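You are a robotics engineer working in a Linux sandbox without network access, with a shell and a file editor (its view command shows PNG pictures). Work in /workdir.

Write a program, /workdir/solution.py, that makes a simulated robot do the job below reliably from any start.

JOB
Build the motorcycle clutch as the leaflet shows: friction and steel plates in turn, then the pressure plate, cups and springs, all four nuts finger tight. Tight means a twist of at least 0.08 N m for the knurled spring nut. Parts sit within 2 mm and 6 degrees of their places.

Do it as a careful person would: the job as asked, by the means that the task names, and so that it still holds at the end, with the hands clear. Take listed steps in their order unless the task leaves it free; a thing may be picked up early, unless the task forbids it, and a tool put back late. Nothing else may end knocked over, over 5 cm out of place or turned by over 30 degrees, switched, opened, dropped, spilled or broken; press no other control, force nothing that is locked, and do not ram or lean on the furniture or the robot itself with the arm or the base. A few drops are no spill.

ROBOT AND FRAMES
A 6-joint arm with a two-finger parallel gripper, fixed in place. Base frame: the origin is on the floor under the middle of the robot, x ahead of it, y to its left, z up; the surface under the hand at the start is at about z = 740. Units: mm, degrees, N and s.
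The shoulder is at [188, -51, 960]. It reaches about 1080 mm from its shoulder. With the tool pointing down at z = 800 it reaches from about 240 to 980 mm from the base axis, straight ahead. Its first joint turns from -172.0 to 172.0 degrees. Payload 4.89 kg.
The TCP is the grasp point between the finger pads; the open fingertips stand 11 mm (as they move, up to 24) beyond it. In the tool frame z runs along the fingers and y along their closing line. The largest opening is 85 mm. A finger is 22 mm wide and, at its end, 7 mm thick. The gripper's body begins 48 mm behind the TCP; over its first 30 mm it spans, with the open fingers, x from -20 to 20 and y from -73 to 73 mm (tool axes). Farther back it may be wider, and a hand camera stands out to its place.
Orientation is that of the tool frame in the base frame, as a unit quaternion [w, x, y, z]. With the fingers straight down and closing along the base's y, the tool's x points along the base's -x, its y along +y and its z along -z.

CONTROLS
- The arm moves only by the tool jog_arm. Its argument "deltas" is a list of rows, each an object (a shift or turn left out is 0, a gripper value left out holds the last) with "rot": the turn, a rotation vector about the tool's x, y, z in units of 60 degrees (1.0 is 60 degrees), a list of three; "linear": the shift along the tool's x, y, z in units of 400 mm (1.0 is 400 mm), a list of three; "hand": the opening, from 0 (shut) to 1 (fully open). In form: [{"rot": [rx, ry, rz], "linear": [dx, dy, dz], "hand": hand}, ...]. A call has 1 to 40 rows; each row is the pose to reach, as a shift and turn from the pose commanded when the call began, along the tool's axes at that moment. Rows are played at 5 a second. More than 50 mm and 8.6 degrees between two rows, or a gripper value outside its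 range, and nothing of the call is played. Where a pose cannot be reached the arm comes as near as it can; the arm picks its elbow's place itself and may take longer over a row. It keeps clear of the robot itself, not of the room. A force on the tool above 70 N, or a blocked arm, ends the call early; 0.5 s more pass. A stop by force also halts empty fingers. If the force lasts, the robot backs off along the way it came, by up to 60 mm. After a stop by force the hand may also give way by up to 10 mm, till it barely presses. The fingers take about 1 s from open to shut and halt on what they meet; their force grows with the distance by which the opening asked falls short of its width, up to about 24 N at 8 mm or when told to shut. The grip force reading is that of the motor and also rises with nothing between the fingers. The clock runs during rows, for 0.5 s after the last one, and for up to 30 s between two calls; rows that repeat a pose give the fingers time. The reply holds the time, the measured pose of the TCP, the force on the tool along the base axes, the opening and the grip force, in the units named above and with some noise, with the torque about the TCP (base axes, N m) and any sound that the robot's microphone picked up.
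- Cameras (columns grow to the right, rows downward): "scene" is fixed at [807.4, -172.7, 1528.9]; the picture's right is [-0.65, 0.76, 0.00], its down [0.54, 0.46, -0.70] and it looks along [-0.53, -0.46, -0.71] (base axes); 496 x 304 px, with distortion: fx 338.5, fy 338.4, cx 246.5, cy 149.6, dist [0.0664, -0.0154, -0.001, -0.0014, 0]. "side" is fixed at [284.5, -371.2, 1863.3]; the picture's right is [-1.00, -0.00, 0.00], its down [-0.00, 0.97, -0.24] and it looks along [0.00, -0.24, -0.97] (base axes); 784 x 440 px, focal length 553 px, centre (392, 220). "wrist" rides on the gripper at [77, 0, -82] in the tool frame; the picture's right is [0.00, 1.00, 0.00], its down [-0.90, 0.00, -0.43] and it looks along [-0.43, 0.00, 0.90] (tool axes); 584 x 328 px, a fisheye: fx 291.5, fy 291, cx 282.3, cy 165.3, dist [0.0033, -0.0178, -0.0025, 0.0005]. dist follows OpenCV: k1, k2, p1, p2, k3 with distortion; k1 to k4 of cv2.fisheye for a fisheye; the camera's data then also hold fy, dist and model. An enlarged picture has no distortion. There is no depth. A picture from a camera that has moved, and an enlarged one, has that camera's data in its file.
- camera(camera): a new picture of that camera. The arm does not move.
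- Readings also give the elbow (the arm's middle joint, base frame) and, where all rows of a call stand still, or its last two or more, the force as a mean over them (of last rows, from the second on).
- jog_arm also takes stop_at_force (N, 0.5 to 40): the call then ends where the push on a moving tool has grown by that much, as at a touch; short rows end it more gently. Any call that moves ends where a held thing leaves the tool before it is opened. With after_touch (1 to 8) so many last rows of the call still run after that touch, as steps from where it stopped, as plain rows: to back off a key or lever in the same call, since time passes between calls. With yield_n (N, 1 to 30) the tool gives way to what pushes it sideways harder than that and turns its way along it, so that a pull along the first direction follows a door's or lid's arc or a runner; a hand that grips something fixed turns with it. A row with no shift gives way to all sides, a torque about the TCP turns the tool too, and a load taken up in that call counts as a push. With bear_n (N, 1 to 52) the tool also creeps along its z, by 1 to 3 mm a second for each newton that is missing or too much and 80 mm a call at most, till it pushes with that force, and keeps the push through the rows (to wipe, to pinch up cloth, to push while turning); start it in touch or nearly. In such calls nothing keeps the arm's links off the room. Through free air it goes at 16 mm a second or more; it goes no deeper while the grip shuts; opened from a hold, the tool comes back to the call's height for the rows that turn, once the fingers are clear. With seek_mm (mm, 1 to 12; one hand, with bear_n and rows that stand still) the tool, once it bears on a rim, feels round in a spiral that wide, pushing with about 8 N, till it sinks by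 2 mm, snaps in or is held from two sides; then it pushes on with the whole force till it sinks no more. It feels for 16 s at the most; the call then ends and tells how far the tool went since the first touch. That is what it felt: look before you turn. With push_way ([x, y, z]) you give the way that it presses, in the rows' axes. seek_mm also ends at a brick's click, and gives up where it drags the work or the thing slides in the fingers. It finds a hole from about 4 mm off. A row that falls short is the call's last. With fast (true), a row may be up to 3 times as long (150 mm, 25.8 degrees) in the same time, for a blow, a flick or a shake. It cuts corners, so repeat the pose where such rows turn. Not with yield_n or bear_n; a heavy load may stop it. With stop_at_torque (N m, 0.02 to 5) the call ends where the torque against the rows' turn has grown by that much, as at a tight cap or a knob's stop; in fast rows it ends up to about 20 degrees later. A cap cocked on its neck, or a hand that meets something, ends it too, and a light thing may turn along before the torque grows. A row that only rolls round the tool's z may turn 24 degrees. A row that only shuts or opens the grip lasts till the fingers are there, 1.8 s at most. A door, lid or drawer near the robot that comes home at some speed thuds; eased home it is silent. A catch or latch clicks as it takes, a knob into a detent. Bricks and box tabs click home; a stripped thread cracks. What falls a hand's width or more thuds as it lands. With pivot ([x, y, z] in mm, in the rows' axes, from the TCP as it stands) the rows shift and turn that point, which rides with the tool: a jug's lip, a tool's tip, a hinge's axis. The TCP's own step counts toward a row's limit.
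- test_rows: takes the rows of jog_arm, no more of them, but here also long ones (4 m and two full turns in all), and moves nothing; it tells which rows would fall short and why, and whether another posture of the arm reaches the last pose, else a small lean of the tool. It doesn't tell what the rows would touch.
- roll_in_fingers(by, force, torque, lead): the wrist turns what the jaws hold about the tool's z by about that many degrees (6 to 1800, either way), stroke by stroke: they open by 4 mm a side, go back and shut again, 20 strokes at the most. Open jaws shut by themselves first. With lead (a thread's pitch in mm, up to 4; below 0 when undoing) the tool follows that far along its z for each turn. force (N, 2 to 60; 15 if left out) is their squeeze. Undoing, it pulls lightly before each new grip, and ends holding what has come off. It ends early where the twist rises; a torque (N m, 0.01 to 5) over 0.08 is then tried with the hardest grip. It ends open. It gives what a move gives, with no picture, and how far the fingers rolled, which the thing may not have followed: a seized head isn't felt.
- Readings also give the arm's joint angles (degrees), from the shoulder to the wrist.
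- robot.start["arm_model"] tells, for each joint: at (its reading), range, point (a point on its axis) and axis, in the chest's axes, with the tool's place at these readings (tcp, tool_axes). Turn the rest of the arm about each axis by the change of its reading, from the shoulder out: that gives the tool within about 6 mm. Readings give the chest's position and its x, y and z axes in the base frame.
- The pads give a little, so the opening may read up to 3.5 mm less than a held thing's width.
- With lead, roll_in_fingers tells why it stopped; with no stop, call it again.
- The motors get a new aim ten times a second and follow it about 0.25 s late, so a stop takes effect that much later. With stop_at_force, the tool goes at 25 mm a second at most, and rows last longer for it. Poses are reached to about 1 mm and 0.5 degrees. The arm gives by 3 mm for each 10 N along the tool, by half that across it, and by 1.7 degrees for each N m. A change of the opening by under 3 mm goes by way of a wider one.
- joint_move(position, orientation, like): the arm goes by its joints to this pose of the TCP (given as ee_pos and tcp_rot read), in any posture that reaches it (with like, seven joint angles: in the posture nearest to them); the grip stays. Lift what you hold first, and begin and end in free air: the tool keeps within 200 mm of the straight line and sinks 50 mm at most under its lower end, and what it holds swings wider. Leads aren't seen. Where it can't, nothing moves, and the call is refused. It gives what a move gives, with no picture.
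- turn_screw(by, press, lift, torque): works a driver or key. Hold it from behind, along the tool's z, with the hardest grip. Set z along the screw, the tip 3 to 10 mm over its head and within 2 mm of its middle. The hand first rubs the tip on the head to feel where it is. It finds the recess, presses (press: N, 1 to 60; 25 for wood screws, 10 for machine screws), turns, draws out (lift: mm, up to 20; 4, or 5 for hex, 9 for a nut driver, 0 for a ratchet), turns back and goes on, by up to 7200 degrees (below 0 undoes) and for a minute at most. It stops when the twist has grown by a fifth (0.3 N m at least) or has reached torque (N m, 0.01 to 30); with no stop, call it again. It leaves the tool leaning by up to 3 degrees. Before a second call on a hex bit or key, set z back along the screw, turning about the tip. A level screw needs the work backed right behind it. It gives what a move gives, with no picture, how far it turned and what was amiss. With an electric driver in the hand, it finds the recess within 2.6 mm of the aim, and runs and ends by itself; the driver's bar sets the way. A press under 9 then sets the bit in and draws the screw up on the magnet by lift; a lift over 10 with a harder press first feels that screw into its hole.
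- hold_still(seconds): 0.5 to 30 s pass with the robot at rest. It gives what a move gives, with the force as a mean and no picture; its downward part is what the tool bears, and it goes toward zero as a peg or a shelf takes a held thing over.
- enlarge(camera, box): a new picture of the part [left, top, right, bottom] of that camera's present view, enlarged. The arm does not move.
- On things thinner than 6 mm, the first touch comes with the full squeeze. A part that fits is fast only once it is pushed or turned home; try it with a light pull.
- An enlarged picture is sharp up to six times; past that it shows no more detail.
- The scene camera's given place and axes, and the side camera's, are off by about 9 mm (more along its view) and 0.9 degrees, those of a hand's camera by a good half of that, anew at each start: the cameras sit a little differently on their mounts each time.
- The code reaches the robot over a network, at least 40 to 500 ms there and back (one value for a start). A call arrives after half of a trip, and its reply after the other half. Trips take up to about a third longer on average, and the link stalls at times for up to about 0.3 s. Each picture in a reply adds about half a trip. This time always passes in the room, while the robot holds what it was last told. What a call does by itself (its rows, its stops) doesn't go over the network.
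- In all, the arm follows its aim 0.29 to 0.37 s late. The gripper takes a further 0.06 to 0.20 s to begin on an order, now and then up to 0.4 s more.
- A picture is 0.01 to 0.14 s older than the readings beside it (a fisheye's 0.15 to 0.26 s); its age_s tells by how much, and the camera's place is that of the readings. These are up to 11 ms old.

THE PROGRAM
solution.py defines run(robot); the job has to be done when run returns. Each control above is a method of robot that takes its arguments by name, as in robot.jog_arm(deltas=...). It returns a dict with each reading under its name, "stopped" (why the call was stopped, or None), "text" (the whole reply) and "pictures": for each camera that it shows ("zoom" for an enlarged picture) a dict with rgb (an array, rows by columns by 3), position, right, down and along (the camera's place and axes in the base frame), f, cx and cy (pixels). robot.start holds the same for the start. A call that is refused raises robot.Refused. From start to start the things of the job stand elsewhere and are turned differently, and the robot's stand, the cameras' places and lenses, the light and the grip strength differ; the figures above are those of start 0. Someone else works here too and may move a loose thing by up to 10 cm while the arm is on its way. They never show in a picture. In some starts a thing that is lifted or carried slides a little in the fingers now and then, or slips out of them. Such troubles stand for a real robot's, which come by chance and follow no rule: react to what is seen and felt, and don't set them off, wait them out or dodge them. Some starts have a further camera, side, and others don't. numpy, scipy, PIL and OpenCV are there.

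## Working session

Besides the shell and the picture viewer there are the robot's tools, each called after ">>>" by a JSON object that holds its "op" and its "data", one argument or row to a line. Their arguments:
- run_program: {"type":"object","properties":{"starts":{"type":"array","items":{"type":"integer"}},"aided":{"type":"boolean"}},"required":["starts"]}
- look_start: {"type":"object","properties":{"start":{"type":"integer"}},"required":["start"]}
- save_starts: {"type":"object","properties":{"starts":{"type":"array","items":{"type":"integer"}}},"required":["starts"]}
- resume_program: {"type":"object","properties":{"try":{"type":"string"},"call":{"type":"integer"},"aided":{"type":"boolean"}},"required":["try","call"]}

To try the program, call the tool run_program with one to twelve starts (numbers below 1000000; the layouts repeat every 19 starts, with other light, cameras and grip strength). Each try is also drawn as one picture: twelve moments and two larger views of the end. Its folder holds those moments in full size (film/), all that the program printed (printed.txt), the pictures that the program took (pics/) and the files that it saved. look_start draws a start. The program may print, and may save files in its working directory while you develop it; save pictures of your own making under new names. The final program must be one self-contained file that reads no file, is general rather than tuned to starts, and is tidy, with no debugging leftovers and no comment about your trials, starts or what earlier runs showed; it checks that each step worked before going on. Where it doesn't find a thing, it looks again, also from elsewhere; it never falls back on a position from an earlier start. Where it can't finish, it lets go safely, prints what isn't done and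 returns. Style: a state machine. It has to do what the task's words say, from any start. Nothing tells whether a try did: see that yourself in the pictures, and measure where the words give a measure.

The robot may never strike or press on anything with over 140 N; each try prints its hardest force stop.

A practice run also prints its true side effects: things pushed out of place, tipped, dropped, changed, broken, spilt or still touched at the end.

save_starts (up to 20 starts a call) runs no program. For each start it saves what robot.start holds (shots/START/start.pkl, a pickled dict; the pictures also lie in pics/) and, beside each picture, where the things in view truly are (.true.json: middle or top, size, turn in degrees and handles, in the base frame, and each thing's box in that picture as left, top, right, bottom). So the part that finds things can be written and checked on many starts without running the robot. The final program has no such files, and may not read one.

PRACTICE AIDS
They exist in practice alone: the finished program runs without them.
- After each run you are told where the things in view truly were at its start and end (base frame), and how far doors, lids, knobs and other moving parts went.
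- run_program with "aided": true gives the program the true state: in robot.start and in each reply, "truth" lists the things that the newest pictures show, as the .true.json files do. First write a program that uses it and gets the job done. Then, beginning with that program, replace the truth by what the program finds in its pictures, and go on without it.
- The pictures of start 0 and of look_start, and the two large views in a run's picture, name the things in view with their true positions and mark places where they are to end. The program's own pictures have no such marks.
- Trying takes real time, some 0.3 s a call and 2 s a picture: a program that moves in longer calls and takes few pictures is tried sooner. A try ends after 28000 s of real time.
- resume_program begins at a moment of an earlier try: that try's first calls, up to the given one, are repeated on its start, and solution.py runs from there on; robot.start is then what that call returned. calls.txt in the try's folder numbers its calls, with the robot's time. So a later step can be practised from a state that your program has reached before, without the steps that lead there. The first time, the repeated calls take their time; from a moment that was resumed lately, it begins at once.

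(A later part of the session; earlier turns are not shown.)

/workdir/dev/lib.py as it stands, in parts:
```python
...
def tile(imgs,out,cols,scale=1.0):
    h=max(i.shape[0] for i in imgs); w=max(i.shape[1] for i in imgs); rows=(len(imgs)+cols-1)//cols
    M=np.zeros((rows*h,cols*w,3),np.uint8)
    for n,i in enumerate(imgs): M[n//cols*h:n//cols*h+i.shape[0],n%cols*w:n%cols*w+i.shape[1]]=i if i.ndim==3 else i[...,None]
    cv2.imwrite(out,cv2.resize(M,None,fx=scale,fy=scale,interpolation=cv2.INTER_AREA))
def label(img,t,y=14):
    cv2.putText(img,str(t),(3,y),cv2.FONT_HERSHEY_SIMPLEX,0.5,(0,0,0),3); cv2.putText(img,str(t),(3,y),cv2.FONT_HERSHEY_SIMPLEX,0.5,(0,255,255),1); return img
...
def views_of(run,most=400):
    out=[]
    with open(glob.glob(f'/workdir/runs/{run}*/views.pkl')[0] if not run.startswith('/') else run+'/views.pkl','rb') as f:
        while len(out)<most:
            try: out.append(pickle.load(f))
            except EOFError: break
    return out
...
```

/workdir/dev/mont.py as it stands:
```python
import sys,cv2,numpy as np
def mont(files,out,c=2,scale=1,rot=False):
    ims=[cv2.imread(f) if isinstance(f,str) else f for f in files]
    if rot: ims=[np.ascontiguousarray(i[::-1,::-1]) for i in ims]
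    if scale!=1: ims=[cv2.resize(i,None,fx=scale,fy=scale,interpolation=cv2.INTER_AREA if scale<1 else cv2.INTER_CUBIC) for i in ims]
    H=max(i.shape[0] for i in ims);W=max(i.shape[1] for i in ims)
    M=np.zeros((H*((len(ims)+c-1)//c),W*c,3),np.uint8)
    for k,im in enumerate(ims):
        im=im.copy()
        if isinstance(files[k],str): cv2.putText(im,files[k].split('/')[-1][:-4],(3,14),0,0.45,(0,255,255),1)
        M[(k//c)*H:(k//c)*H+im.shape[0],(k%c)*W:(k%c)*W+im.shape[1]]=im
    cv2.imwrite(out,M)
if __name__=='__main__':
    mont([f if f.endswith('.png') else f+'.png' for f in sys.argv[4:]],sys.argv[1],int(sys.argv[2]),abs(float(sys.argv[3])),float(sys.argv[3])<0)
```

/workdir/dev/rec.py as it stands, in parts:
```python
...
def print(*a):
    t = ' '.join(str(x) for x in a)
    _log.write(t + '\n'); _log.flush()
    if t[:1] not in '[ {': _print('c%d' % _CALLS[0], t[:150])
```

View /workdir/v/a.png

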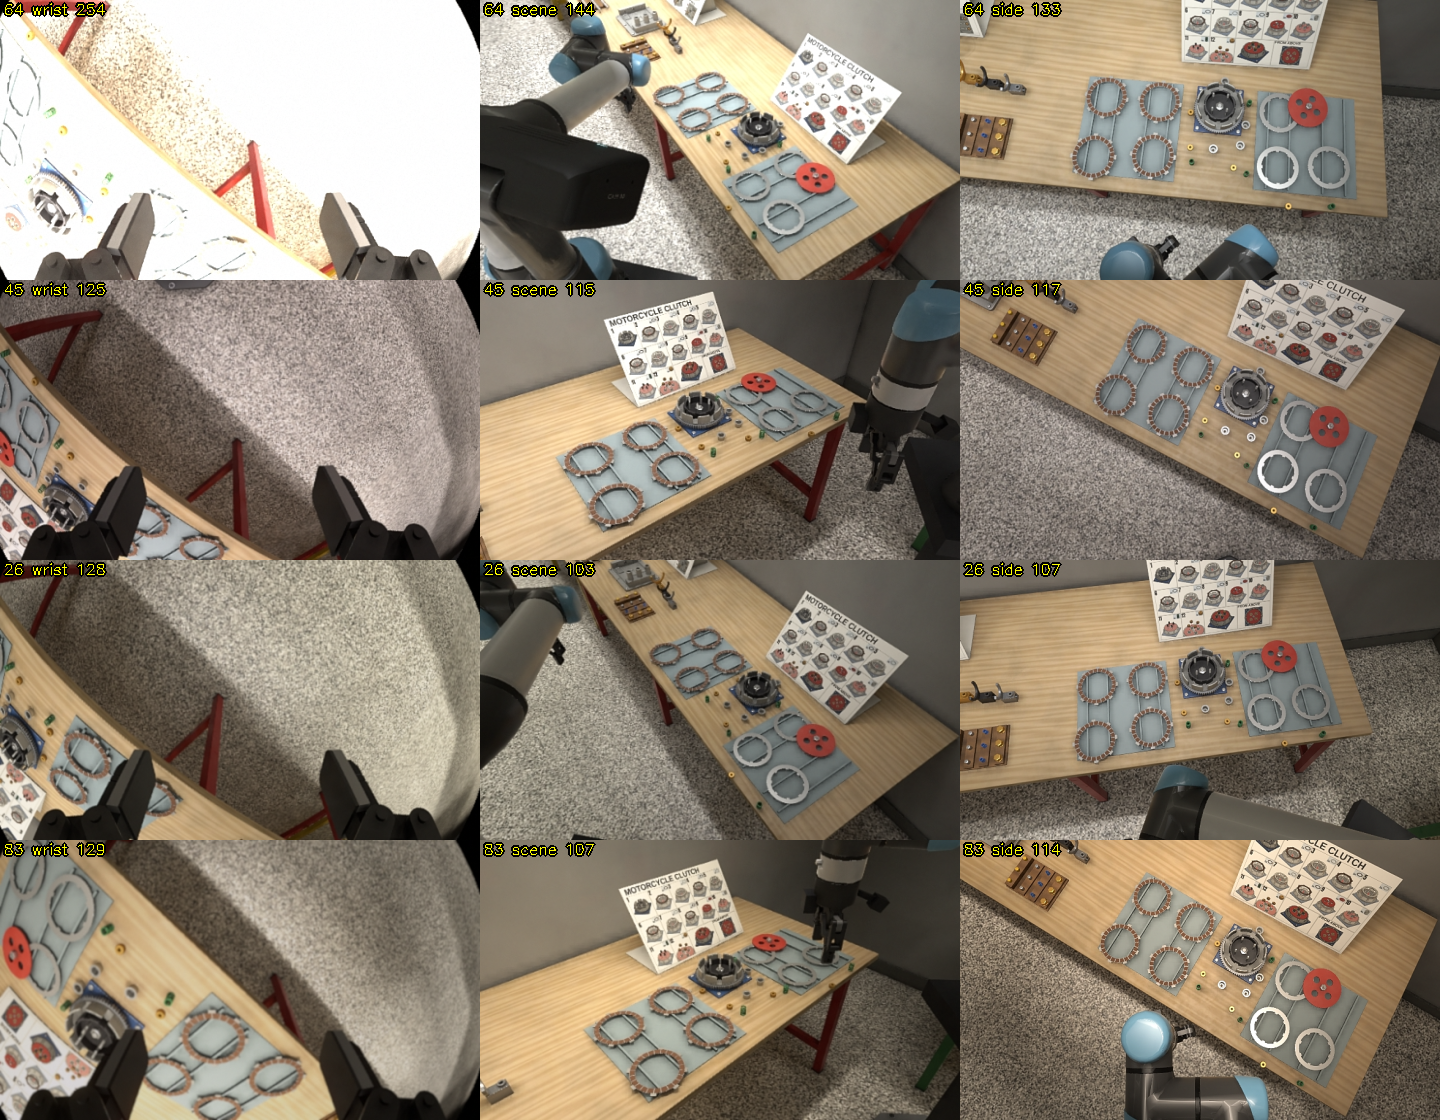

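>>> {"op": "save_starts", "data": {
  "starts": [1000,1001,1002,1003,1004,1005,1006,1007,1008,1009,1010,1011,1012,1013,1014,1015,1016,1017,1018,1019]
}}

```text
shots/1000: start.pkl, pics/000_scene.true.json, pics/000_wrist.true.json, pics/000_side.true.json
shots/1001: start.pkl, pics/000_scene.true.json, pics/000_wrist.true.json, pics/000_side.true.json
shots/1002: start.pkl, pics/000_scene.true.json, pics/000_wrist.true.json, pics/000_side.true.json
shots/1003: start.pkl, pics/000_scene.true.json, pics/000_wrist.true.json, pics/000_side.true.json
shots/1004: start.pkl, pics/000_scene.true.json, pics/000_wrist.true.json, pics/000_side.true.json
shots/1005: start.pkl, pics/000_scene.true.json, pics/000_wrist.true.json, pics/000_side.true.json
shots/1006: start.pkl, pics/000_scene.true.json, pics/000_wrist.true.json, pics/000_side.true.json
shots/1007: start.pkl, pics/000_scene.true.json, pics/000_wrist.true.json, pics/000_side.true.json
shots/1008: start.pkl, pics/000_scene.true.json, pics/000_wrist.true.json, pics/000_side.true.json
shots/1009: start.pkl, pics/000_scene.true.json, pics/000_wrist.true.json, pics/000_side.true.json
shots/1010: start.pkl, pics/000_scene.true.json, pics/000_wrist.true.json, pics/000_side.true.json
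shots/1011: start.pkl, pics/000_scene.true.json, pics/000_wrist.true.json, pics/000_side.true.json
shots/1012: start.pkl, pics/000_scene.true.json, pics/000_wrist.true.json, pics/000_side.true.json
shots/1013: start.pkl, pics/000_scene.true.json, pics/000_wrist.true.json, pics/000_side.true.json
shots/1014: start.pkl, pics/000_scene.true.json, pics/000_wrist.true.json, pics/000_side.true.json
shots/1015: start.pkl, pics/000_scene.true.json, pics/000_wrist.true.json, pics/000_side.true.json
shots/1016: start.pkl, pics/000_scene.true.json, pics/000_wrist.true.json, pics/000_side.true.json
shots/1017: start.pkl, pics/000_scene.true.json, pics/000_wrist.true.json, pics/000_side.true.json
shots/1018: start.pkl, pics/000_scene.true.json, pics/000_wrist.true.json, pics/000_side.true.json
shots/1019: start.pkl, pics/000_scene.true.json, pics/000_wrist.true.json, pics/000_side.true.json
```

>>> {"op": "save_starts", "data": {
  "starts": [1020,1021,1022,1023,1024,1025,1026,1027,1028,1029,1030,1031,1032,1033,1034,1035,1036,1037,1038,1039]
}}

```text
shots/1020: start.pkl, pics/000_scene.true.json, pics/000_wrist.true.json, pics/000_side.true.json
shots/1021: start.pkl, pics/000_scene.true.json, pics/000_wrist.true.json, pics/000_side.true.json
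shots/1022: start.pkl, pics/000_scene.true.json, pics/000_wrist.true.json, pics/000_side.true.json
shots/1023: start.pkl, pics/000_scene.true.json, pics/000_wrist.true.json, pics/000_side.true.json
shots/1024: start.pkl, pics/000_scene.true.json, pics/000_wrist.true.json, pics/000_side.true.json
shots/1025: start.pkl, pics/000_scene.true.json, pics/000_wrist.true.json, pics/000_side.true.json
shots/1026: start.pkl, pics/000_scene.true.json, pics/000_wrist.true.json, pics/000_side.true.json
shots/1027: start.pkl, pics/000_scene.true.json, pics/000_wrist.true.json, pics/000_side.true.json
shots/1028: start.pkl, pics/000_scene.true.json, pics/000_wrist.true.json, pics/000_side.true.json
shots/1029: start.pkl, pics/000_scene.true.json, pics/000_wrist.true.json, pics/000_side.true.json
shots/1030: start.pkl, pics/000_scene.true.json, pics/000_wrist.true.json, pics/000_side.true.json
shots/1031: start.pkl, pics/000_scene.true.json, pics/000_wrist.true.json, pics/000_side.true.json
shots/1032: start.pkl, pics/000_scene.true.json, pics/000_wrist.true.json, pics/000_side.true.json
shots/1033: start.pkl, pics/000_scene.true.json, pics/000_wrist.true.json, pics/000_side.true.json
shots/1034: start.pkl, pics/000_scene.true.json, pics/000_wrist.true.json, pics/000_side.true.json
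shots/1035: start.pkl, pics/000_scene.true.json, pics/000_wrist.true.json, pics/000_side.true.json
shots/1036: start.pkl, pics/000_scene.true.json, pics/000_wrist.true.json, pics/000_side.true.json
shots/1037: start.pkl, pics/000_scene.true.json, pics/000_wrist.true.json, pics/000_side.true.json
shots/1038: start.pkl, pics/000_scene.true.json, pics/000_wrist.true.json, pics/000_side.true.json
shots/1039: start.pkl, pics/000_scene.true.json, pics/000_wrist.true.json, pics/000_side.true.json
```

>>> {"op": "save_starts", "data": {
  "starts": [1040,1041,1042,1043,1044,1045,1046,1047,1048,1049,1050,1051,1052,1053,1054,1055,1056,1057,1058,1059]
}}

```text
shots/1040: start.pkl, pics/000_scene.true.json, pics/000_wrist.true.json, pics/000_side.true.json
shots/1041: start.pkl, pics/000_scene.true.json, pics/000_wrist.true.json, pics/000_side.true.json
shots/1042: start.pkl, pics/000_scene.true.json, pics/000_wrist.true.json, pics/000_side.true.json
shots/1043: start.pkl, pics/000_scene.true.json, pics/000_wrist.true.json, pics/000_side.true.json
shots/1044: start.pkl, pics/000_scene.true.json, pics/000_wrist.true.json, pics/000_side.true.json
shots/1045: start.pkl, pics/000_scene.true.json, pics/000_wrist.true.json, pics/000_side.true.json
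shots/1046: start.pkl, pics/000_scene.true.json, pics/000_wrist.true.json, pics/000_side.true.json
shots/1047: start.pkl, pics/000_scene.true.json, pics/000_wrist.true.json, pics/000_side.true.json
shots/1048: start.pkl, pics/000_scene.true.json, pics/000_wrist.true.json, pics/000_side.true.json
shots/1049: start.pkl, pics/000_scene.true.json, pics/000_wrist.true.json, pics/000_side.true.json
shots/1050: start.pkl, pics/000_scene.true.json, pics/000_wrist.true.json, pics/000_side.true.json
shots/1051: start.pkl, pics/000_scene.true.json, pics/000_wrist.true.json, pics/000_side.true.json
shots/1052: start.pkl, pics/000_scene.true.json, pics/000_wrist.true.json, pics/000_side.true.json
shots/1053: start.pkl, pics/000_scene.true.json, pics/000_wrist.true.json, pics/000_side.true.json
shots/1054: start.pkl, pics/000_scene.true.json, pics/000_wrist.true.json, pics/000_side.true.json
shots/1055: start.pkl, pics/000_scene.true.json, pics/000_wrist.true.json, pics/000_side.true.json
shots/1056: start.pkl, pics/000_scene.true.json, pics/000_wrist.true.json, pics/000_side.true.json
shots/1057: start.pkl, pics/000_scene.true.json, pics/000_wrist.true.json, pics/000_side.true.json
shots/1058: start.pkl, pics/000_scene.true.json, pics/000_wrist.true.json, pics/000_side.true.json
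shots/1059: start.pkl, pics/000_scene.true.json, pics/000_wrist.true.json, pics/000_side.true.json
```

>>> {"op": "save_starts", "data": {
  "starts": [1060,1061,1062,1063,1064,1065,1066,1067,1068,1069,1070,1071,1072,1073,1074,1075,1076,1077,1078,1079]
}}

```text
shots/1060: start.pkl, pics/000_scene.true.json, pics/000_wrist.true.json, pics/000_side.true.json
shots/1061: start.pkl, pics/000_scene.true.json, pics/000_wrist.true.json, pics/000_side.true.json
shots/1062: start.pkl, pics/000_scene.true.json, pics/000_wrist.true.json, pics/000_side.true.json
shots/1063: start.pkl, pics/000_scene.true.json, pics/000_wrist.true.json, pics/000_side.true.json
shots/1064: start.pkl, pics/000_scene.true.json, pics/000_wrist.true.json, pics/000_side.true.json
shots/1065: start.pkl, pics/000_scene.true.json, pics/000_wrist.true.json, pics/000_side.true.json
shots/1066: start.pkl, pics/000_scene.true.json, pics/000_wrist.true.json, pics/000_side.true.json
shots/1067: start.pkl, pics/000_scene.true.json, pics/000_wrist.true.json, pics/000_side.true.json
shots/1068: start.pkl, pics/000_scene.true.json, pics/000_wrist.true.json, pics/000_side.true.json
shots/1069: start.pkl, pics/000_scene.true.json, pics/000_wrist.true.json, pics/000_side.true.json
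shots/1070: start.pkl, pics/000_scene.true.json, pics/000_wrist.true.json, pics/000_side.true.json
shots/1071: start.pkl, pics/000_scene.true.json, pics/000_wrist.true.json, pics/000_side.true.json
shots/1072: start.pkl, pics/000_scene.true.json, pics/000_wrist.true.json, pics/000_side.true.json
shots/1073: start.pkl, pics/000_scene.true.json, pics/000_wrist.true.json, pics/000_side.true.json
shots/1074: start.pkl, pics/000_scene.true.json, pics/000_wrist.true.json, pics/000_side.true.json
shots/1075: start.pkl, pics/000_scene.true.json, pics/000_wrist.true.json, pics/000_side.true.json
shots/1076: start.pkl, pics/000_scene.true.json, pics/000_wrist.true.json, pics/000_side.true.json
shots/1077: start.pkl, pics/000_scene.true.json, pics/000_wrist.true.json, pics/000_side.true.json
shots/1078: start.pkl, pics/000_scene.true.json, pics/000_wrist.true.json, pics/000_side.true.json
shots/1079: start.pkl, pics/000_scene.true.json, pics/000_wrist.true.json, pics/000_side.true.json
```

>>> {"op": "save_starts", "data": {
  "starts": [1080,1081,1082,1083,1084,1085,1086,1087,1088,1089,1090,1091,1092,1093,1094,1095,1096,1097,1098,1099]
}}

```text
shots/1080: start.pkl, pics/000_scene.true.json, pics/000_wrist.true.json, pics/000_side.true.json
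shots/1081: start.pkl, pics/000_scene.true.json, pics/000_wrist.true.json, pics/000_side.true.json
shots/1082: start.pkl, pics/000_scene.true.json, pics/000_wrist.true.json, pics/000_side.true.json
shots/1083: start.pkl, pics/000_scene.true.json, pics/000_wrist.true.json, pics/000_side.true.json
shots/1084: start.pkl, pics/000_scene.true.json, pics/000_wrist.true.json, pics/000_side.true.json
shots/1085: start.pkl, pics/000_scene.true.json, pics/000_wrist.true.json, pics/000_side.true.json
shots/1086: start.pkl, pics/000_scene.true.json, pics/000_wrist.true.json, pics/000_side.true.json
shots/1087: start.pkl, pics/000_scene.true.json, pics/000_wrist.true.json, pics/000_side.true.json
shots/1088: start.pkl, pics/000_scene.true.json, pics/000_wrist.true.json, pics/000_side.true.json
shots/1089: start.pkl, pics/000_scene.true.json, pics/000_wrist.true.json, pics/000_side.true.json
shots/1090: start.pkl, pics/000_scene.true.json, pics/000_wrist.true.json, pics/000_side.true.json
shots/1091: start.pkl, pics/000_scene.true.json, pics/000_wrist.true.json, pics/000_side.true.json
shots/1092: start.pkl, pics/000_scene.true.json, pics/000_wrist.true.json, pics/000_side.true.json
shots/1093: start.pkl, pics/000_scene.true.json, pics/000_wrist.true.json, pics/000_side.true.json
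shots/1094: start.pkl, pics/000_scene.true.json, pics/000_wrist.true.json, pics/000_side.true.json
shots/1095: start.pkl, pics/000_scene.true.json, pics/000_wrist.true.json, pics/000_side.true.json
shots/1096: start.pkl, pics/000_scene.true.json, pics/000_wrist.true.json, pics/000_side.true.json
shots/1097: start.pkl, pics/000_scene.true.json, pics/000_wrist.true.json, pics/000_side.true.json
shots/1098: start.pkl, pics/000_scene.true.json, pics/000_wrist.true.json, pics/000_side.true.json
shots/1099: start.pkl, pics/000_scene.true.json, pics/000_wrist.true.json, pics/000_side.true.json
```

```bash
cd /workdir/dev; cat > t50.py <<'E'
from lib import *
import os
R=[]
for s in sorted(int(x) for x in os.listdir('/workdir/shots')):
    r=[s]
    for c in ('wrist','scene','side'):
        im=cv2.imread(f'/workdir/shots/{s}/pics/000_{c}.png')
        r+= [np.median(im),(im.max(-1)>250).mean()] if im is not None else [np.nan,np.nan]
    R.append(r)
R=np.array(R); print(len(R))
for k,c in ((1,'wrist'),(3,'scene'),(5,'side')):
    o=R[np.argsort(R[:,k])]; o=o[np.isfinite(o[:,k])]
    print(c,len(o),'dark',[(int(x[0]),int(x[k])) for x in o[:6]],'bright',[(int(x[0]),int(x[k]),round(x[k+1],2)) for x in o[-6:]])
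E
python t50.py
```

```text
128
wrist 128 dark [(1080, 98), (1042, 102), (1099, 111), (1091, 118), (1004, 119), (1051, 119)] bright [(1090, 178, np.float64(0.19)), (1015, 182, np.float64(0.09)), (1011, 188, np.float64(0.27)), (1024, 208, np.float64(0.25)), (1093, 224, np.float64(0.45)), (64, 254, np.float64(0.79))]
scene 128 dark [(1058, 76), (1025, 87), (1071, 89), (1070, 91), (1094, 92), (1098, 92)] bright [(1045, 144, np.float64(0.18)), (64, 144, np.float64(0.13)), (8, 145, np.float64(0.15)), (1017, 148, np.float64(0.18)), (1012, 160, np.float64(0.13)), (1054, 200, np.float64(0.35))]
side 128 dark [(1031, 81), (1018, 81), (13, 90), (1091, 90), (1094, 90), (1028, 91)] bright [(1002, 136, np.float64(0.02)), (1053, 139, np.float64(0.0)), (140, 141, np.float64(0.03)), (1079, 144, np.float64(0.03)), (1063, 150, np.float64(0.06)), (1015, 157, np.float64(0.1))]
```

```bash
cd /workdir/dev; python - <<'E'
from lib import *
ims=[]
for s in (1093,1024,1011,1015,1090,1054,1080,1042):
    for c in ('wrist','scene'):
        im=cv2.imread(f'/workdir/shots/{s}/pics/000_{c}.png')
        ims.append(label(cv2.resize(im,(440,256),interpolation=cv2.INTER_AREA),f'{s} {c} {np.median(im):.0f}'))
tile(ims,'/workdir/v/a.png',4)
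E
```

```text
(no output)
```

View /workdir/v/a.png

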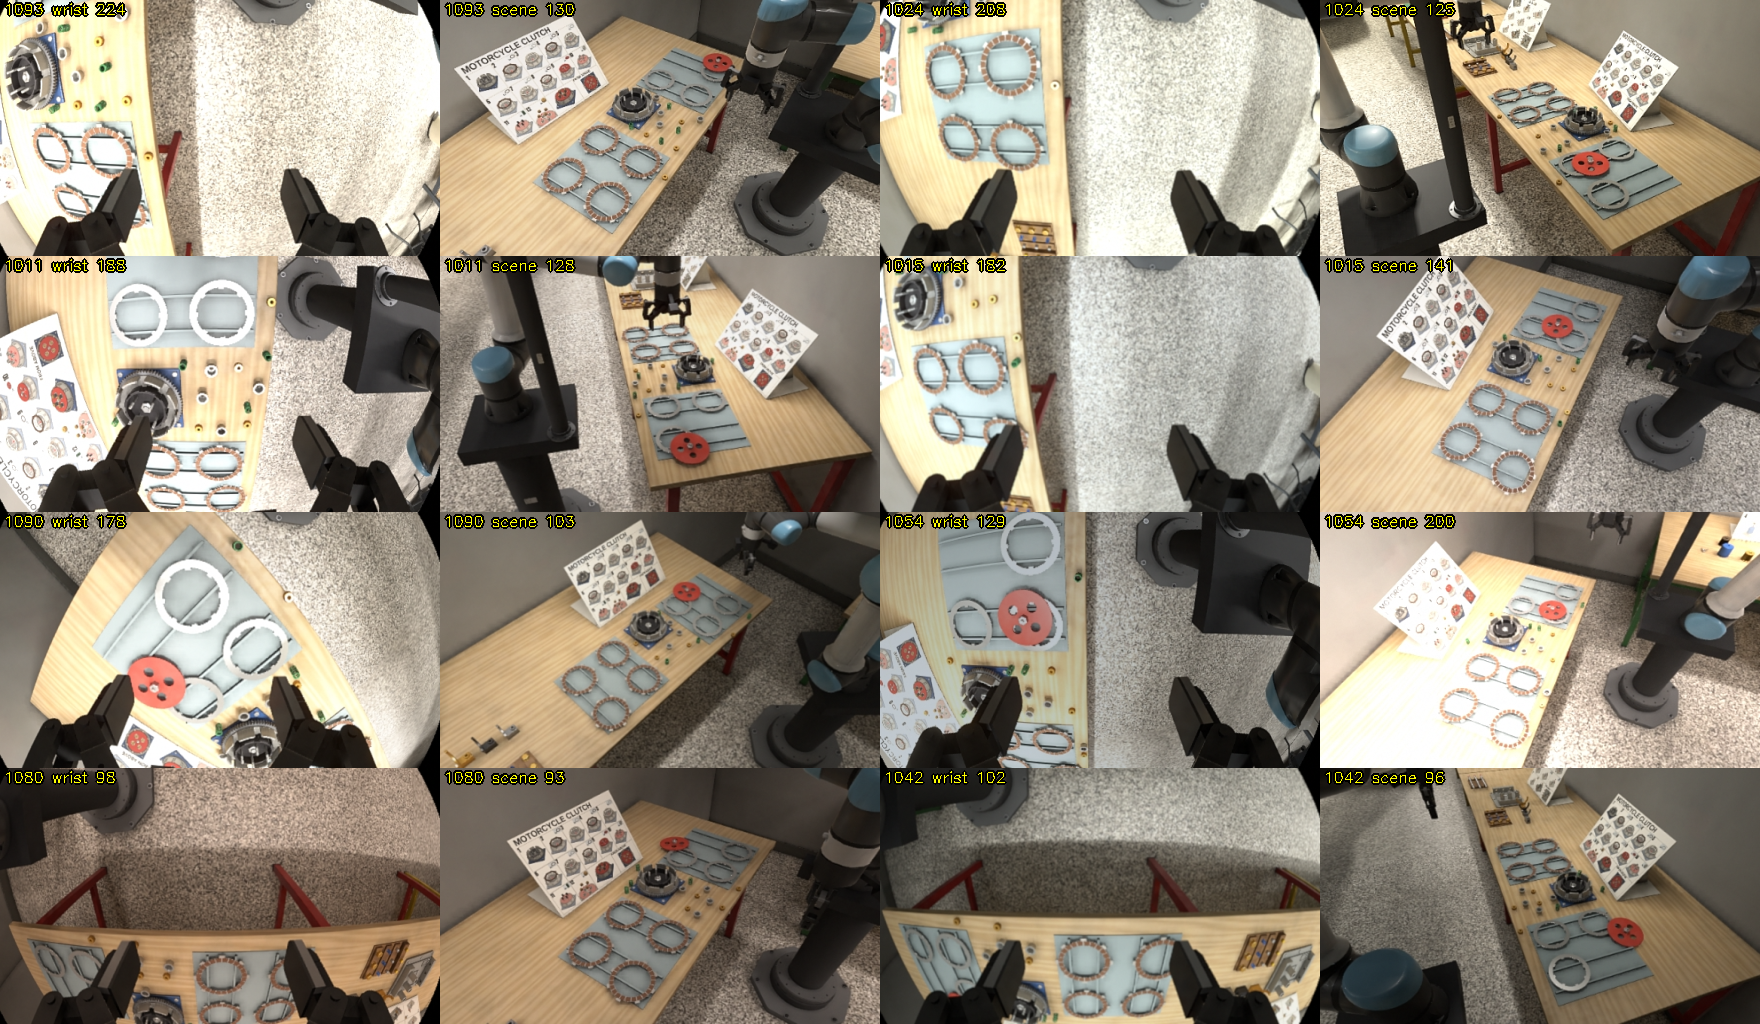

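>>> {"op": "run_program", "data": {
  "starts": [1093,1024,1011,1015,1090,1054,1080,1042]
}}

```text
start 1093: the program ran to its end; ended at 1866 s after 668 calls; force stops 0; side effects: none; picture: runs/036_start1093/film.png
truly, at the start (base frame, mm): friction plate middle [495.0, -527.0, 755.0], turned 180.0 degrees; steel clutch plate middle [115.0, -527.0, 754.0], turned -177.0 degrees; friction plate middle [495.0, -697.0, 755.0], turned 176.0 degrees; steel clutch plate middle [115.0, -697.0, 754.0], turned 178.0 degrees; friction plate middle [665.0, -527.0, 755.0], turned -175.0 degrees; steel clutch plate middle [-55.0, -526.0, 754.0], turned -179.0 degrees; friction plate middle [665.0, -697.0, 755.0], turned 177.0 degrees; pressure plate middle [-112.0, -546.0, 766.0], turned 58.0 degrees; spring cup middle [276.0, -589.0, 750.0], turned -145.0 degrees; clutch spring middle [388.0, -643.0, 755.0], turned -110.0 degrees; spring cup middle [326.0, -561.0, 750.0], turned -95.0 degrees; clutch spring middle [314.0, -492.0, 755.0], turned -144.0 degrees; spring cup middle [224.0, -451.0, 750.0], turned -26.0 degrees; clutch spring middle [228.0, -582.0, 755.0], turned 154.0 degrees; spring cup middle [212.0, -649.0, 750.0], turned 25.0 degrees; clutch spring middle [388.0, -515.0, 755.0], turned 69.0 degrees
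truly, at the end (base frame, mm): friction plate middle [305.0, -690.0, 780.0], turned 180.0 degrees; steel clutch plate middle [305.0, -690.0, 784.0], turned 180.0 degrees; friction plate middle [306.0, -690.0, 774.0], turned 180.0 degrees; steel clutch plate middle [305.0, -690.0, 777.0], turned -179.0 degrees; friction plate middle [304.0, -690.0, 793.0], turned 180.0 degrees; steel clutch plate middle [305.0, -690.0, 790.0], turned -180.0 degrees; friction plate middle [305.0, -690.0, 787.0], turned -180.0 degrees; pressure plate middle [305.0, -690.0, 806.0], turned 90.0 degrees; spring cup middle [282.0, -668.0, 791.0], turned -140.0 degrees; clutch spring middle [326.0, -668.0, 798.0], turned -113.0 degrees; spring cup middle [326.0, -712.0, 791.0], turned -91.0 degrees; clutch spring middle [326.0, -712.0, 798.0], turned -142.0 degrees; spring cup middle [282.0, -712.0, 791.0], turned 5.0 degrees; clutch spring middle [283.0, -668.0, 798.0], turned 137.0 degrees; spring cup middle [326.0, -668.0, 791.0], turned 50.0 degrees; clutch spring middle [282.0, -712.0, 798.0], turned 97.0 degrees
c668 the clutch is built
c668 END t1866 seated 20 cpu 100 wall 1141

start 1024: the program ran to its end; ended at 1717 s after 726 calls; force stops 0; side effects: none; picture: runs/036_start1024/film.png
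truly, at the start (base frame, mm): friction plate middle [345.0, -577.0, 755.0], turned 180.0 degrees; steel clutch plate middle [-36.0, -578.0, 754.0], turned -177.0 degrees; friction plate middle [345.0, -747.0, 755.0], turned 176.0 degrees; steel clutch plate middle [-35.0, -747.0, 754.0], turned 178.0 degrees; friction plate middle [533.0, -585.0, 755.0], turned -179.0 degrees; steel clutch plate middle [-205.0, -577.0, 754.0], turned -179.0 degrees; friction plate middle [515.0, -747.0, 755.0], turned 177.0 degrees; pressure plate middle [-61.0, -615.0, 766.0], turned 14.0 degrees; spring cup middle [61.0, -780.0, 750.0], turned 2.0 degrees; clutch spring middle [245.0, -753.0, 755.0], turned 7.0 degrees; spring cup middle [199.0, -626.0, 750.0], turned -107.0 degrees; clutch spring middle [225.0, -846.0, 755.0], turned -138.0 degrees; spring cup middle [84.0, -616.0, 750.0], turned 6.0 degrees; clutch spring middle [66.0, -572.0, 755.0], turned 149.0 degrees; spring cup middle [84.0, -515.0, 750.0], turned -120.0 degrees; clutch spring middle [69.0, -828.0, 755.0], turned 141.0 degrees
truly, at the end (base frame, mm): friction plate middle [155.0, -740.0, 780.0], turned -180.0 degrees; steel clutch plate middle [155.0, -740.0, 784.0], turned -180.0 degrees; friction plate middle [155.0, -740.0, 774.0], turned -180.0 degrees; steel clutch plate middle [155.0, -740.0, 777.0], turned 180.0 degrees; friction plate middle [155.0, -740.0, 793.0], turned 90.0 degrees; steel clutch plate middle [155.0, -741.0, 790.0], turned 180.0 degrees; friction plate middle [155.0, -739.0, 787.0], turned -180.0 degrees; pressure plate middle [155.0, -740.0, 806.0], turned 90.0 degrees; spring cup middle [133.0, -717.0, 791.0], turned -22.0 degrees; clutch spring middle [177.0, -718.0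, 798.0], turned 5.0 degrees; spring cup middle [177.0, -718.0, 791.0], turned -121.0 degrees; clutch spring middle [133.0, -718.0, 798.0], turned -153.0 degrees; spring cup middle [133.0, -761.0, 791.0], turned 7.0 degrees; clutch spring middle [133.0, -762.0, 798.0], turned 163.0 degrees; spring cup middle [177.0, -762.0, 791.0], turned -113.0 degrees; clutch spring middle [177.0, -762.0, 798.0], turned 109.0 degrees
c726 the clutch is built
c726 END t1717 seated 20 cpu 108 wall 1086

start 1011: the program ran to its end; ended at 2278 s after 830 calls; force stops 0; side effects: none; picture: runs/036_start1011/film.png
truly, at the start (base frame, mm): friction plate middle [395.0, -527.0, 755.0], turned 180.0 degrees; steel clutch plate middle [15.0, -527.0, 754.0], turned -177.0 degrees; friction plate middle [395.0, -697.0, 755.0], turned 176.0 degrees; steel clutch plate middle [15.0, -697.0, 754.0], turned 178.0 degrees; friction plate middle [555.0, -502.0, 754.0], turned -177.0 degrees; steel clutch plate middle [-155.0, -527.0, 754.0], turned -179.0 degrees; friction plate middle [565.0, -697.0, 755.0], turned 177.0 degrees; pressure plate middle [-207.0, -565.0, 766.0], turned -131.0 degrees; spring cup middle [131.0, -547.0, 750.0], turned -130.0 degrees; clutch spring middle [262.0, -789.0, 755.0], turned -87.0 degrees; spring cup middle [281.0, -523.0, 750.0], turned -148.0 degrees; clutch spring middle [98.0, -432.0, 755.0], turned -139.0 degrees; spring cup middle [170.0, -443.0, 750.0], turned 56.0 degrees; clutch spring middle [218.0, -465.0, 755.0], turned 149.0 degrees; spring cup middle [194.0, -567.0, 750.0], turned -113.0 degrees; clutch spring middle [119.0, -606.0, 755.0], turned 78.0 degrees
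truly, at the end (base frame, mm): friction plate middle [205.0, -690.0, 780.0], turned -180.0 degrees; steel clutch plate middle [205.0, -690.0, 784.0], turned -180.0 degrees; friction plate middle [205.0, -690.0, 774.0], turned -180.0 degrees; steel clutch plate middle [205.0, -689.0, 777.0], turned -180.0 degrees; friction plate middle [205.0, -691.0, 793.0], turned 180.0 degrees; friction plate middle [205.0, -690.0, 787.0], turned -180.0 degrees; pressure plate middle [205.0, -690.0, 806.0], turned -90.0 degrees; spring cup middle [227.0, -712.0, 791.0], turned -113.0 degrees; clutch spring middle [227.0, -712.0, 798.0], turned -87.0 degrees; spring cup middle [182.0, -713.0, 791.0], turned -101.0 degrees; clutch spring middle [227.0, -668.0, 798.0], turned -63.0 degrees; spring cup middle [227.0, -669.0, 791.0], turned 111.0 degrees; clutch spring middle [183.0, -669.0, 798.0], turned 134.0 degrees; spring cup middle [183.0, -668.0, 791.0], turned -114.0 degrees; clutch spring middle [183.0, -713.0, 798.0], turned 93.0 degrees; knurled spring nut middle [227.0, -712.0, 820.0], turned 132.0 degrees
c830 the clutch is built
c830 END t2277 seated 20 cpu 107 wall 1372

start 1015: the program ran to its end; ended at 1851 s after 769 calls; force stops 0; side effects: none; picture: runs/036_start1015/film.png
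truly, at the start (base frame, mm): friction plate middle [495.0, -577.0, 755.0], turned -180.0 degrees; steel clutch plate middle [115.0, -577.0, 754.0], turned -177.0 degrees; friction plate middle [495.0, -747.0, 755.0], turned 176.0 degrees; steel clutch plate middle [115.0, -747.0, 754.0], turned 178.0 degrees; friction plate middle [687.0, -549.0, 753.0], turned -171.0 degrees; steel clutch plate middle [-55.0, -577.0, 754.0], turned -179.0 degrees; friction plate middle [665.0, -747.0, 755.0], turned 177.0 degrees; pressure plate middle [76.0, -655.0, 766.0], turned 146.0 degrees; spring cup middle [370.0, -649.0, 750.0], turned 149.0 degrees; clutch spring middle [215.0, -822.0, 755.0], turned 110.0 degrees; spring cup middle [293.0, -607.0, 750.0], turned -172.0 degrees; clutch spring middle [209.0, -517.0, 755.0], turned 106.0 degrees; spring cup middle [262.0, -840.0, 750.0], turned -100.0 degrees; clutch spring middle [480.0, -480.0, 755.0], turned -7.0 degrees; spring cup middle [226.0, -587.0, 750.0], turned 36.0 degrees; clutch spring middle [255.0, -652.0, 755.0], turned -5.0 degrees
truly, at the end (base frame, mm): friction plate middle [305.0, -740.0, 780.0], turned -180.0 degrees; steel clutch plate middle [305.0, -740.0, 784.0], turned 179.0 degrees; friction plate middle [305.0, -740.0, 774.0], turned 180.0 degrees; steel clutch plate middle [305.0, -739.0, 777.0], turned 180.0 degrees; friction plate middle [305.0, -740.0, 793.0], turned 135.0 degrees; steel clutch plate middle [305.0, -740.0, 790.0], turned -180.0 degrees; friction plate middle [305.0, -740.0, 787.0], turned 180.0 degrees; pressure plate middle [304.0, -740.0, 806.0], turned -180.0 degrees; spring cup middle [326.0, -718.0, 791.0], turned 151.0 degrees; clutch spring middle [283.0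, -762.0, 798.0], turned 109.0 degrees; spring cup middle [283.0, -762.0, 791.0], turned -173.0 degrees; clutch spring middle [326.0, -719.0, 798.0], turned 107.0 degrees; spring cup middle [326.0, -762.0, 791.0], turned -71.0 degrees; clutch spring middle [327.0, -762.0, 798.0], turned 6.0 degrees; spring cup middle [283.0, -718.0, 791.0], turned 80.0 degrees; clutch spring middle [283.0, -718.0, 798.0], turned -5.0 degrees
c769 the clutch is built
c769 END t1850 seated 20 cpu 105 wall 1157

start 1090: the program ran to its end; ended at 1887 s after 728 calls; force stops 0; side effects: none; picture: runs/036_start1090/film.png
truly, at the start (base frame, mm): friction plate middle [793.0, -22.0, 755.0], turned -135.0 degrees; steel clutch plate middle [525.0, -291.0, 754.0], turned -132.0 degrees; friction plate middle [914.0, -142.0, 755.0], turned -139.0 degrees; steel clutch plate middle [645.0, -411.0, 754.0], turned -137.0 degrees; friction plate middle [907.0, 119.0, 755.0], turned -132.0 degrees; steel clutch plate middle [426.0, -410.0, 754.0], turned -129.0 degrees; friction plate middle [1034.0, -22.0, 755.0], turned -138.0 degrees; pressure plate middle [600.0, -491.0, 766.0], turned -26.0 degrees; spring cup middle [832.0, -345.0, 750.0], turned 27.0 degrees; clutch spring middle [728.0, -358.0, 755.0], turned -34.0 degrees; spring cup middle [691.0, -176.0, 750.0], turned -63.0 degrees; clutch spring middle [571.0, -205.0, 755.0], turned -115.0 degrees; spring cup middle [646.0, -247.0, 750.0], turned -171.0 degrees; clutch spring middle [341.0, -335.0, 755.0], turned 174.0 degrees; spring cup middle [683.0, -302.0, 750.0], turned 133.0 degrees; clutch spring middle [703.0, -101.0, 755.0], turned -24.0 degrees
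truly, at the end (base frame, mm): friction plate middle [775.0, -272.0, 780.0], turned -135.0 degrees; steel clutch plate middle [774.0, -272.0, 777.0], turned -136.0 degrees; friction plate middle [774.0, -272.0, 774.0], turned -135.0 degrees; steel clutch plate middle [775.0, -271.0, 784.0], turned -135.0 degrees; friction plate middle [774.0, -272.0, 793.0], turned -135.0 degrees; steel clutch plate middle [775.0, -272.0, 790.0], turned -45.0 degrees; friction plate middle [774.0, -272.0, 787.0], turned -135.0 degrees; pressure plate middle [775.0, -272.0, 806.0], turned 45.0 degrees; spring cup middle [774.0, -303.0, 791.0], turned 12.0 degrees; clutch spring middle [774.0, -302.0, 798.0], turned -21.0 degrees; spring cup middle [744.0, -272.0, 791.0], turned -50.0 degrees; clutch spring middle [744.0, -272.0, 798.0], turned -68.0 degrees; spring cup middle [775.0, -241.0, 791.0], turned -133.0 degrees; clutch spring middle [806.0, -271.0, 798.0], turned -140.0 degrees; spring cup middle [806.0, -272.0, 791.0], turned 134.0 degrees; clutch spring middle [775.0, -241.0, 798.0], turned -25.0 degrees
c728 the clutch is built
c728 END t1886 seated 20 cpu 109 wall 1176

start 1054: the program ran to its end; ended at 1639 s after 661 calls; force stops 0; side effects: none; picture: runs/036_start1054/film.png
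truly, at the start (base frame, mm): friction plate middle [545.0, -577.0, 755.0], turned -180.0 degrees; steel clutch plate middle [166.0, -578.0, 754.0], turned -178.0 degrees; friction plate middle [545.0, -747.0, 755.0], turned 176.0 degrees; steel clutch plate middle [165.0, -747.0, 754.0], turned 178.0 degrees; friction plate middle [732.0, -548.0, 753.0], turned -176.0 degrees; steel clutch plate middle [-5.0, -577.0, 754.0], turned -179.0 degrees; friction plate middle [715.0, -747.0, 755.0], turned 177.0 degrees; pressure plate middle [149.0, -599.0, 766.0], turned 96.0 degrees; spring cup middle [422.0, -628.0, 750.0], turned -175.0 degrees; clutch spring middle [281.0, -656.0, 755.0], turned -110.0 degrees; spring cup middle [351.0, -620.0, 750.0], turned -79.0 degrees; clutch spring middle [454.0, -864.0, 755.0], turned 124.0 degrees; spring cup middle [567.0, -478.0, 750.0], turned -73.0 degrees; clutch spring middle [65.0, -480.0, 755.0], turned -156.0 degrees; spring cup middle [383.0, -569.0, 750.0], turned -84.0 degrees; clutch spring middle [278.0, -616.0, 755.0], turned 21.0 degrees
truly, at the end (base frame, mm): friction plate middle [355.0, -740.0, 780.0], turned -180.0 degrees; steel clutch plate middle [355.0, -740.0, 790.0], turned 179.0 degrees; friction plate middle [355.0, -741.0, 774.0], turned -180.0 degrees; steel clutch plate middle [355.0, -741.0, 777.0], turned -180.0 degrees; friction plate middle [355.0, -740.0, 793.0], turned 135.0 degrees; steel clutch plate middle [355.0, -740.0, 784.0], turned -180.0 degrees; friction plate middle [355.0, -739.0, 787.0], turned 180.0 degrees; pressure plate middle [355.0, -740.0, 806.0], turned -180.0 degrees; spring cup middle [333.0, -762.0, 791.0], turned 167.0 degrees; clutch spring middle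 [333.0, -718.0, 798.0], turned -110.0 degrees; spring cup middle [377.0, -718.0, 791.0], turned -95.0 degrees; clutch spring middle [377.0, -718.0, 798.0], turned 148.0 degrees; spring cup middle [377.0, -762.0, 791.0], turned -113.0 degrees; clutch spring middle [333.0, -762.0, 798.0], turned -174.0 degrees; spring cup middle [333.0, -718.0, 791.0], turned -135.0 degrees; clutch spring middle [377.0, -762.0, 798.0], turned 24.0 degrees
c661 the clutch is built
c661 END t1639 seated 20 cpu 101 wall 1025

start 1080: the program ran to its end; ended at 1839 s after 623 calls; force stops 0; side effects: none; picture: runs/036_start1080/film.png
truly, at the start (base frame, mm): friction plate middle [477.0, 545.0, 755.0], turned -90.0 degrees; steel clutch plate middle [477.0, 165.0, 754.0], turned -87.0 degrees; friction plate middle [647.0, 545.0, 755.0], turned -94.0 degrees; steel clutch plate middle [647.0, 165.0, 754.0], turned -92.0 degrees; friction plate middle [477.0, 735.0, 755.0], turned -87.0 degrees; steel clutch plate middle [476.0, 11.0, 754.0], turned -88.0 degrees; friction plate middle [647.0, 715.0, 755.0], turned -93.0 degrees; pressure plate middle [725.0, 94.0, 760.0], turned 163.0 degrees; spring cup middle [435.0, 338.0, 750.0], turned 22.0 degrees; clutch spring middle [724.0, 409.0, 755.0], turned -63.0 degrees; spring cup middle [443.0, 416.0, 750.0], turned 88.0 degrees; clutch spring middle [757.0, 319.0, 755.0], turned -87.0 degrees; spring cup middle [547.0, 334.0, 750.0], turned -171.0 degrees; clutch spring middle [715.0, 447.0, 755.0], turned 7.0 degrees; spring cup middle [473.0, 285.0, 750.0], turned -87.0 degrees; clutch spring middle [544.0, 280.0, 755.0], turned -165.0 degrees
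truly, at the end (base frame, mm): friction plate middle [640.0, 355.0, 780.0], turned -90.0 degrees; steel clutch plate middle [639.0, 355.0, 777.0], turned -90.0 degrees; friction plate middle [641.0, 355.0, 774.0], turned -90.0 degrees; steel clutch plate middle [640.0, 355.0, 784.0], turned -90.0 degrees; friction plate middle [640.0, 354.0, 793.0], turned -90.0 degrees; steel clutch plate middle [640.0, 355.0, 790.0], turned -90.0 degrees; friction plate middle [640.0, 355.0, 787.0], turned -90.0 degrees; pressure plate middle [640.0, 355.0, 806.0], turned -180.0 degrees; spring cup middle [618.0, 377.0, 791.0], turned -3.0 degrees; clutch spring middle [661.0, 376.0, 798.0], turned -61.0 degrees; spring cup middle [663.0, 333.0, 791.0], turned 61.0 degrees; clutch spring middle [617.0, 377.0, 798.0], turned -135.0 degrees; spring cup middle [618.0, 333.0, 791.0], turned -171.0 degrees; clutch spring middle [663.0, 333.0, 798.0], turned 36.0 degrees; spring cup middle [661.0, 377.0, 791.0], turned -78.0 degrees; clutch spring middle [618.0, 333.0, 798.0], turned -152.0 degrees
c516 pick: the fingers hold 0.0 mm, not a nut
c623 the clutch is built
c623 END t1838 seated 20 cpu 95 wall 1075

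start 1042: the program ran to its end; ended at 1860 s after 631 calls; force stops 0; side effects: none; picture: runs/036_start1042/film.png
truly, at the start (base frame, mm): friction plate middle [477.0, 545.0, 755.0], turned -90.0 degrees; steel clutch plate middle [477.0, 165.0, 754.0], turned -87.0 degrees; friction plate middle [647.0, 545.0, 755.0], turned -94.0 degrees; steel clutch plate middle [647.0, 165.0, 754.0], turned -92.0 degrees; friction plate middle [477.0, 735.0, 755.0], turned -87.0 degrees; steel clutch plate middle [476.0, 11.0, 754.0], turned -88.0 degrees; friction plate middle [647.0, 715.0, 755.0], turned -93.0 degrees; pressure plate middle [725.0, 94.0, 760.0], turned 163.0 degrees; spring cup middle [435.0, 338.0, 750.0], turned 22.0 degrees; clutch spring middle [724.0, 409.0, 755.0], turned -63.0 degrees; spring cup middle [443.0, 416.0, 750.0], turned 88.0 degrees; clutch spring middle [757.0, 319.0, 755.0], turned -87.0 degrees; spring cup middle [547.0, 334.0, 750.0], turned -171.0 degrees; clutch spring middle [715.0, 447.0, 755.0], turned 7.0 degrees; spring cup middle [473.0, 285.0, 750.0], turned -87.0 degrees; clutch spring middle [544.0, 280.0, 755.0], turned -165.0 degrees
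truly, at the end (base frame, mm): friction plate middle [639.0, 355.0, 780.0], turned -90.0 degrees; steel clutch plate middle [640.0, 355.0, 777.0], turned -90.0 degrees; friction plate middle [640.0, 355.0, 774.0], turned -90.0 degrees; steel clutch plate middle [640.0, 355.0, 784.0], turned -90.0 degrees; friction plate middle [640.0, 355.0, 793.0], turned -90.0 degrees; steel clutch plate middle [640.0, 355.0, 790.0], turned -90.0 degrees; friction plate middle [640.0, 355.0, 787.0], turned -90.0 degrees; pressure plate middle [640.0, 354.0, 806.0], turned -180.0 degrees; spring cup middle [662.0, 333.0, 791.0], turned -7.0 degrees; clutch spring middle [661.0, 376.0, 798.0], turned -61.0 degrees; spring cup middle [618.0, 375.0, 791.0], turned 64.0 degrees; clutch spring middle [661.0, 333.0, 798.0], turned -134.0 degrees; spring cup middle [618.0, 332.0, 791.0], turned -171.0 degrees; clutch spring middle [618.0, 376.0, 798.0], turned 36.0 degrees; spring cup middle [662.0, 376.0, 791.0], turned -85.0 degrees; clutch spring middle [618.0, 332.0, 798.0], turned -151.0 degrees
c631 the clutch is built
c631 END t1859 seated 20 cpu 89 wall 1095
```

```bash
cd /workdir; grep -v "fit pick\|^{" runs/029_start58/log.txt | cut -c1-150 | grep -A200 "#7 pressure" | grep "sits\|release\|lowered\|inspect" | tail -52 | head -42
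```

```text
   release [ 0.04 -0.13  1.61 -0.14  0.14 -0.06]
   sits pressure plate (0.1 0.2 0.2 y-0.1 t0.1) a0.99 c1.00
[c357 t558] inspect #8 cup (31.1 125.3 -0.0 y-0.0 t0.1)
   lowered True [-0.42  0.92  0.87] [ 0.7  0.  -0.9]
   release [-0.03 -0.18 16.35  0.15  0.22  0.07]
   sits cup (0.3 0.0 0.9 y0.0 t0.2) a0.82 c0.93
[c385 t599] inspect #9 cup (-6.6 180.2 0.0 y-0.0 t0.1)
   lowered True [-0.91 -0.3  -0.1 ] [-0.2  0.7  0.5]
   release [-0.04  0.3  15.47  0.17  0.06 -0.04]
   sits cup (-0.1 -0.4 0.9 y0.0 t0.2) a0.81 c0.97
[c411 t637] inspect #10 cup (-66.5 -90.8 0.0 y-0.0 t0.0)
   lowered True [ 0.14 -0.53  0.37] [ 0.1 -0.4  0.5]
   release [ 0.02 -0.1  14.63  0.34  0.04 -0.02]
   sits cup (0.8 -0.3 0.5 y-0.0 t0.2) a0.79 c1.00
[c437 t676] inspect #11 cup (50.9 -106.6 -0.0 y-0.0 t0.0)
   lowered True [-0.98 -0.56  0.08] [ 0.9  0.5 -0.1]
   release [ 0.36 -0.25 15.54 -0.24 -0.03  0.04]
   sits cup (-0.1 -0.3 1.1 y-0.0 t0.2) a0.78 c0.91
[c477 t733] inspect #12 spring (85.5 15.0 0.0 y-0.0 t0.0)
   lowered True [-0.44 -1.39 -0.4 ] [0.2 0.4 1.4]
[c491 t768] inspect #12 spring (60.0 145.0 -0.2 y4.8 t0.1)
   lowered True [-0.53  0.3   0.18] [ 0.4 -0.3 -0.4]
   release [-0.14  0.09  1.68 -0.39  0.   -0.04]
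   sits spring (-0.5 0.0 -0.9 y-0.0 t0.1) a0.66 c1.00
[c524 t821] inspect #13 spring (-86.5 114.9 0.0 y-0.0 t0.0)
   lowered True [-0.59 -0.17 -0.22] [ 0.2 -0.4  0.6]
   release [ 0.23  0.16  1.15  0.04 -0.16 -0.05]
   sits spring (0.4 -0.6 1.0 y-0.0 t0.2) a0.62 c1.00
[c550 t861] inspect #14 spring (-12.8 233.0 0.0 y-0.0 t0.0)
   lowered True [0.93 0.82 0.78] [ 0.  -0.1 -0.4]
   release [ 0.05 -0.5   1.39  0.1   0.11  0.03]
   sits spring (-0.4 0.0 0.4 y-0.0 t0.1) a0.66 c1.00
[c592 t924] inspect #15 spring (37.1 243.9 0.0 y-0.0 t0.1)
   lowered True [0.16 0.81 0.79] [-0.4 -0.1  0.8]
   release [-0.22 -0.19  1.   -0.12 -0.03 -0.2 ]
   sits spring (0.0 0.5 4.3 y-0.0 t0.1) a0.56 c1.00
[c619 t967] inspect #16 nut (-34.8 87.1 0.0 y-0.0 t0.0)
   lowered True [-1.57 -1.13 -0.11] [0.2 0.1 0.1]
[c641 t1014] inspect #16 nut (-0.0 185.0 0.0 y9.8 t0.2)
   lowered True [-0.12 -0.32 -0.01] [ 0.3 -0.1 -0.2]
   sits nut (0.1 -0.1 -0.6 y-0.0 t0.0) a0.86 c0.67
[c672 t1225] inspect #17 nut (-12.9 126.6 0.0 y-0.0 t0.0)
```

```bash
cd /workdir/dev; python - <<'E'
from lib import *
D=views_of('026_start38')
print(len(D)); t=D[-1]['truth']; print(json.dumps(t)[:900])
E
ls ../runs/036_start1042; ls ../runs | tail -22 | tr '\n' ' '; tail -3 ../runs/036_start1042/calls.txt
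```

```text
152
[{"name": "friction plate", "centre": [205.0, -740.0, 780.0], "size": [140.0, 140.0, 4.0], "yaw": -180.0, "tilt": 0, "foot_top_z": [778.0, 782.0]}, {"name": "steel clutch plate", "centre": [205.0, -740.0, 784.0], "size": [126.0, 126.0, 2.0], "yaw": -180.0, "tilt": 0, "foot_top_z": [782.0, 785.0]}, {"name": "friction plate", "centre": [204.0, -740.0, 774.0], "size": [140.0, 140.0, 4.0], "yaw": -180.0, "tilt": 0, "foot_top_z": [772.0, 776.0]}, {"name": "steel clutch plate", "centre": [205.0, -740.0, 777.0], "size": [126.0, 126.0, 2.0], "yaw": 180.0, "tilt": 0, "foot_top_z": [776.0, 778.0]}, {"name": "friction plate", "centre": [205.0, -740.0, 793.0], "size": [140.0, 140.0, 4.0], "yaw": 135.0, "tilt": 0, "foot_top_z": [791.0, 795.0]}, {"name": "steel clutch plate", "centre": [205.0, -741.0, 790.0], "size": [126.0, 126.0, 2.0], "yaw": 180.0, "tilt": 0, "foot_top_z": [789.0, 791.0]}, {"name":
calls.txt
film
film.png
lens.ok
log.txt
pics
printed.txt
solution.py
states.pkl
trace.txt
views.pkl
028_start54 028_start55 029_start56 029_start57 029_start58 029_start59 029_start60 029_start61 029_start62 029_start63 029_start64 029_start65 029_start66 029_start67 036_start1011 036_start1015 036_start1024 036_start1042 036_start1054 036_start1080 036_start1090 036_start1093 629 1856.1 s enlarge
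630 1858.7 s jog_arm
631 1859.1 s enlarge
```

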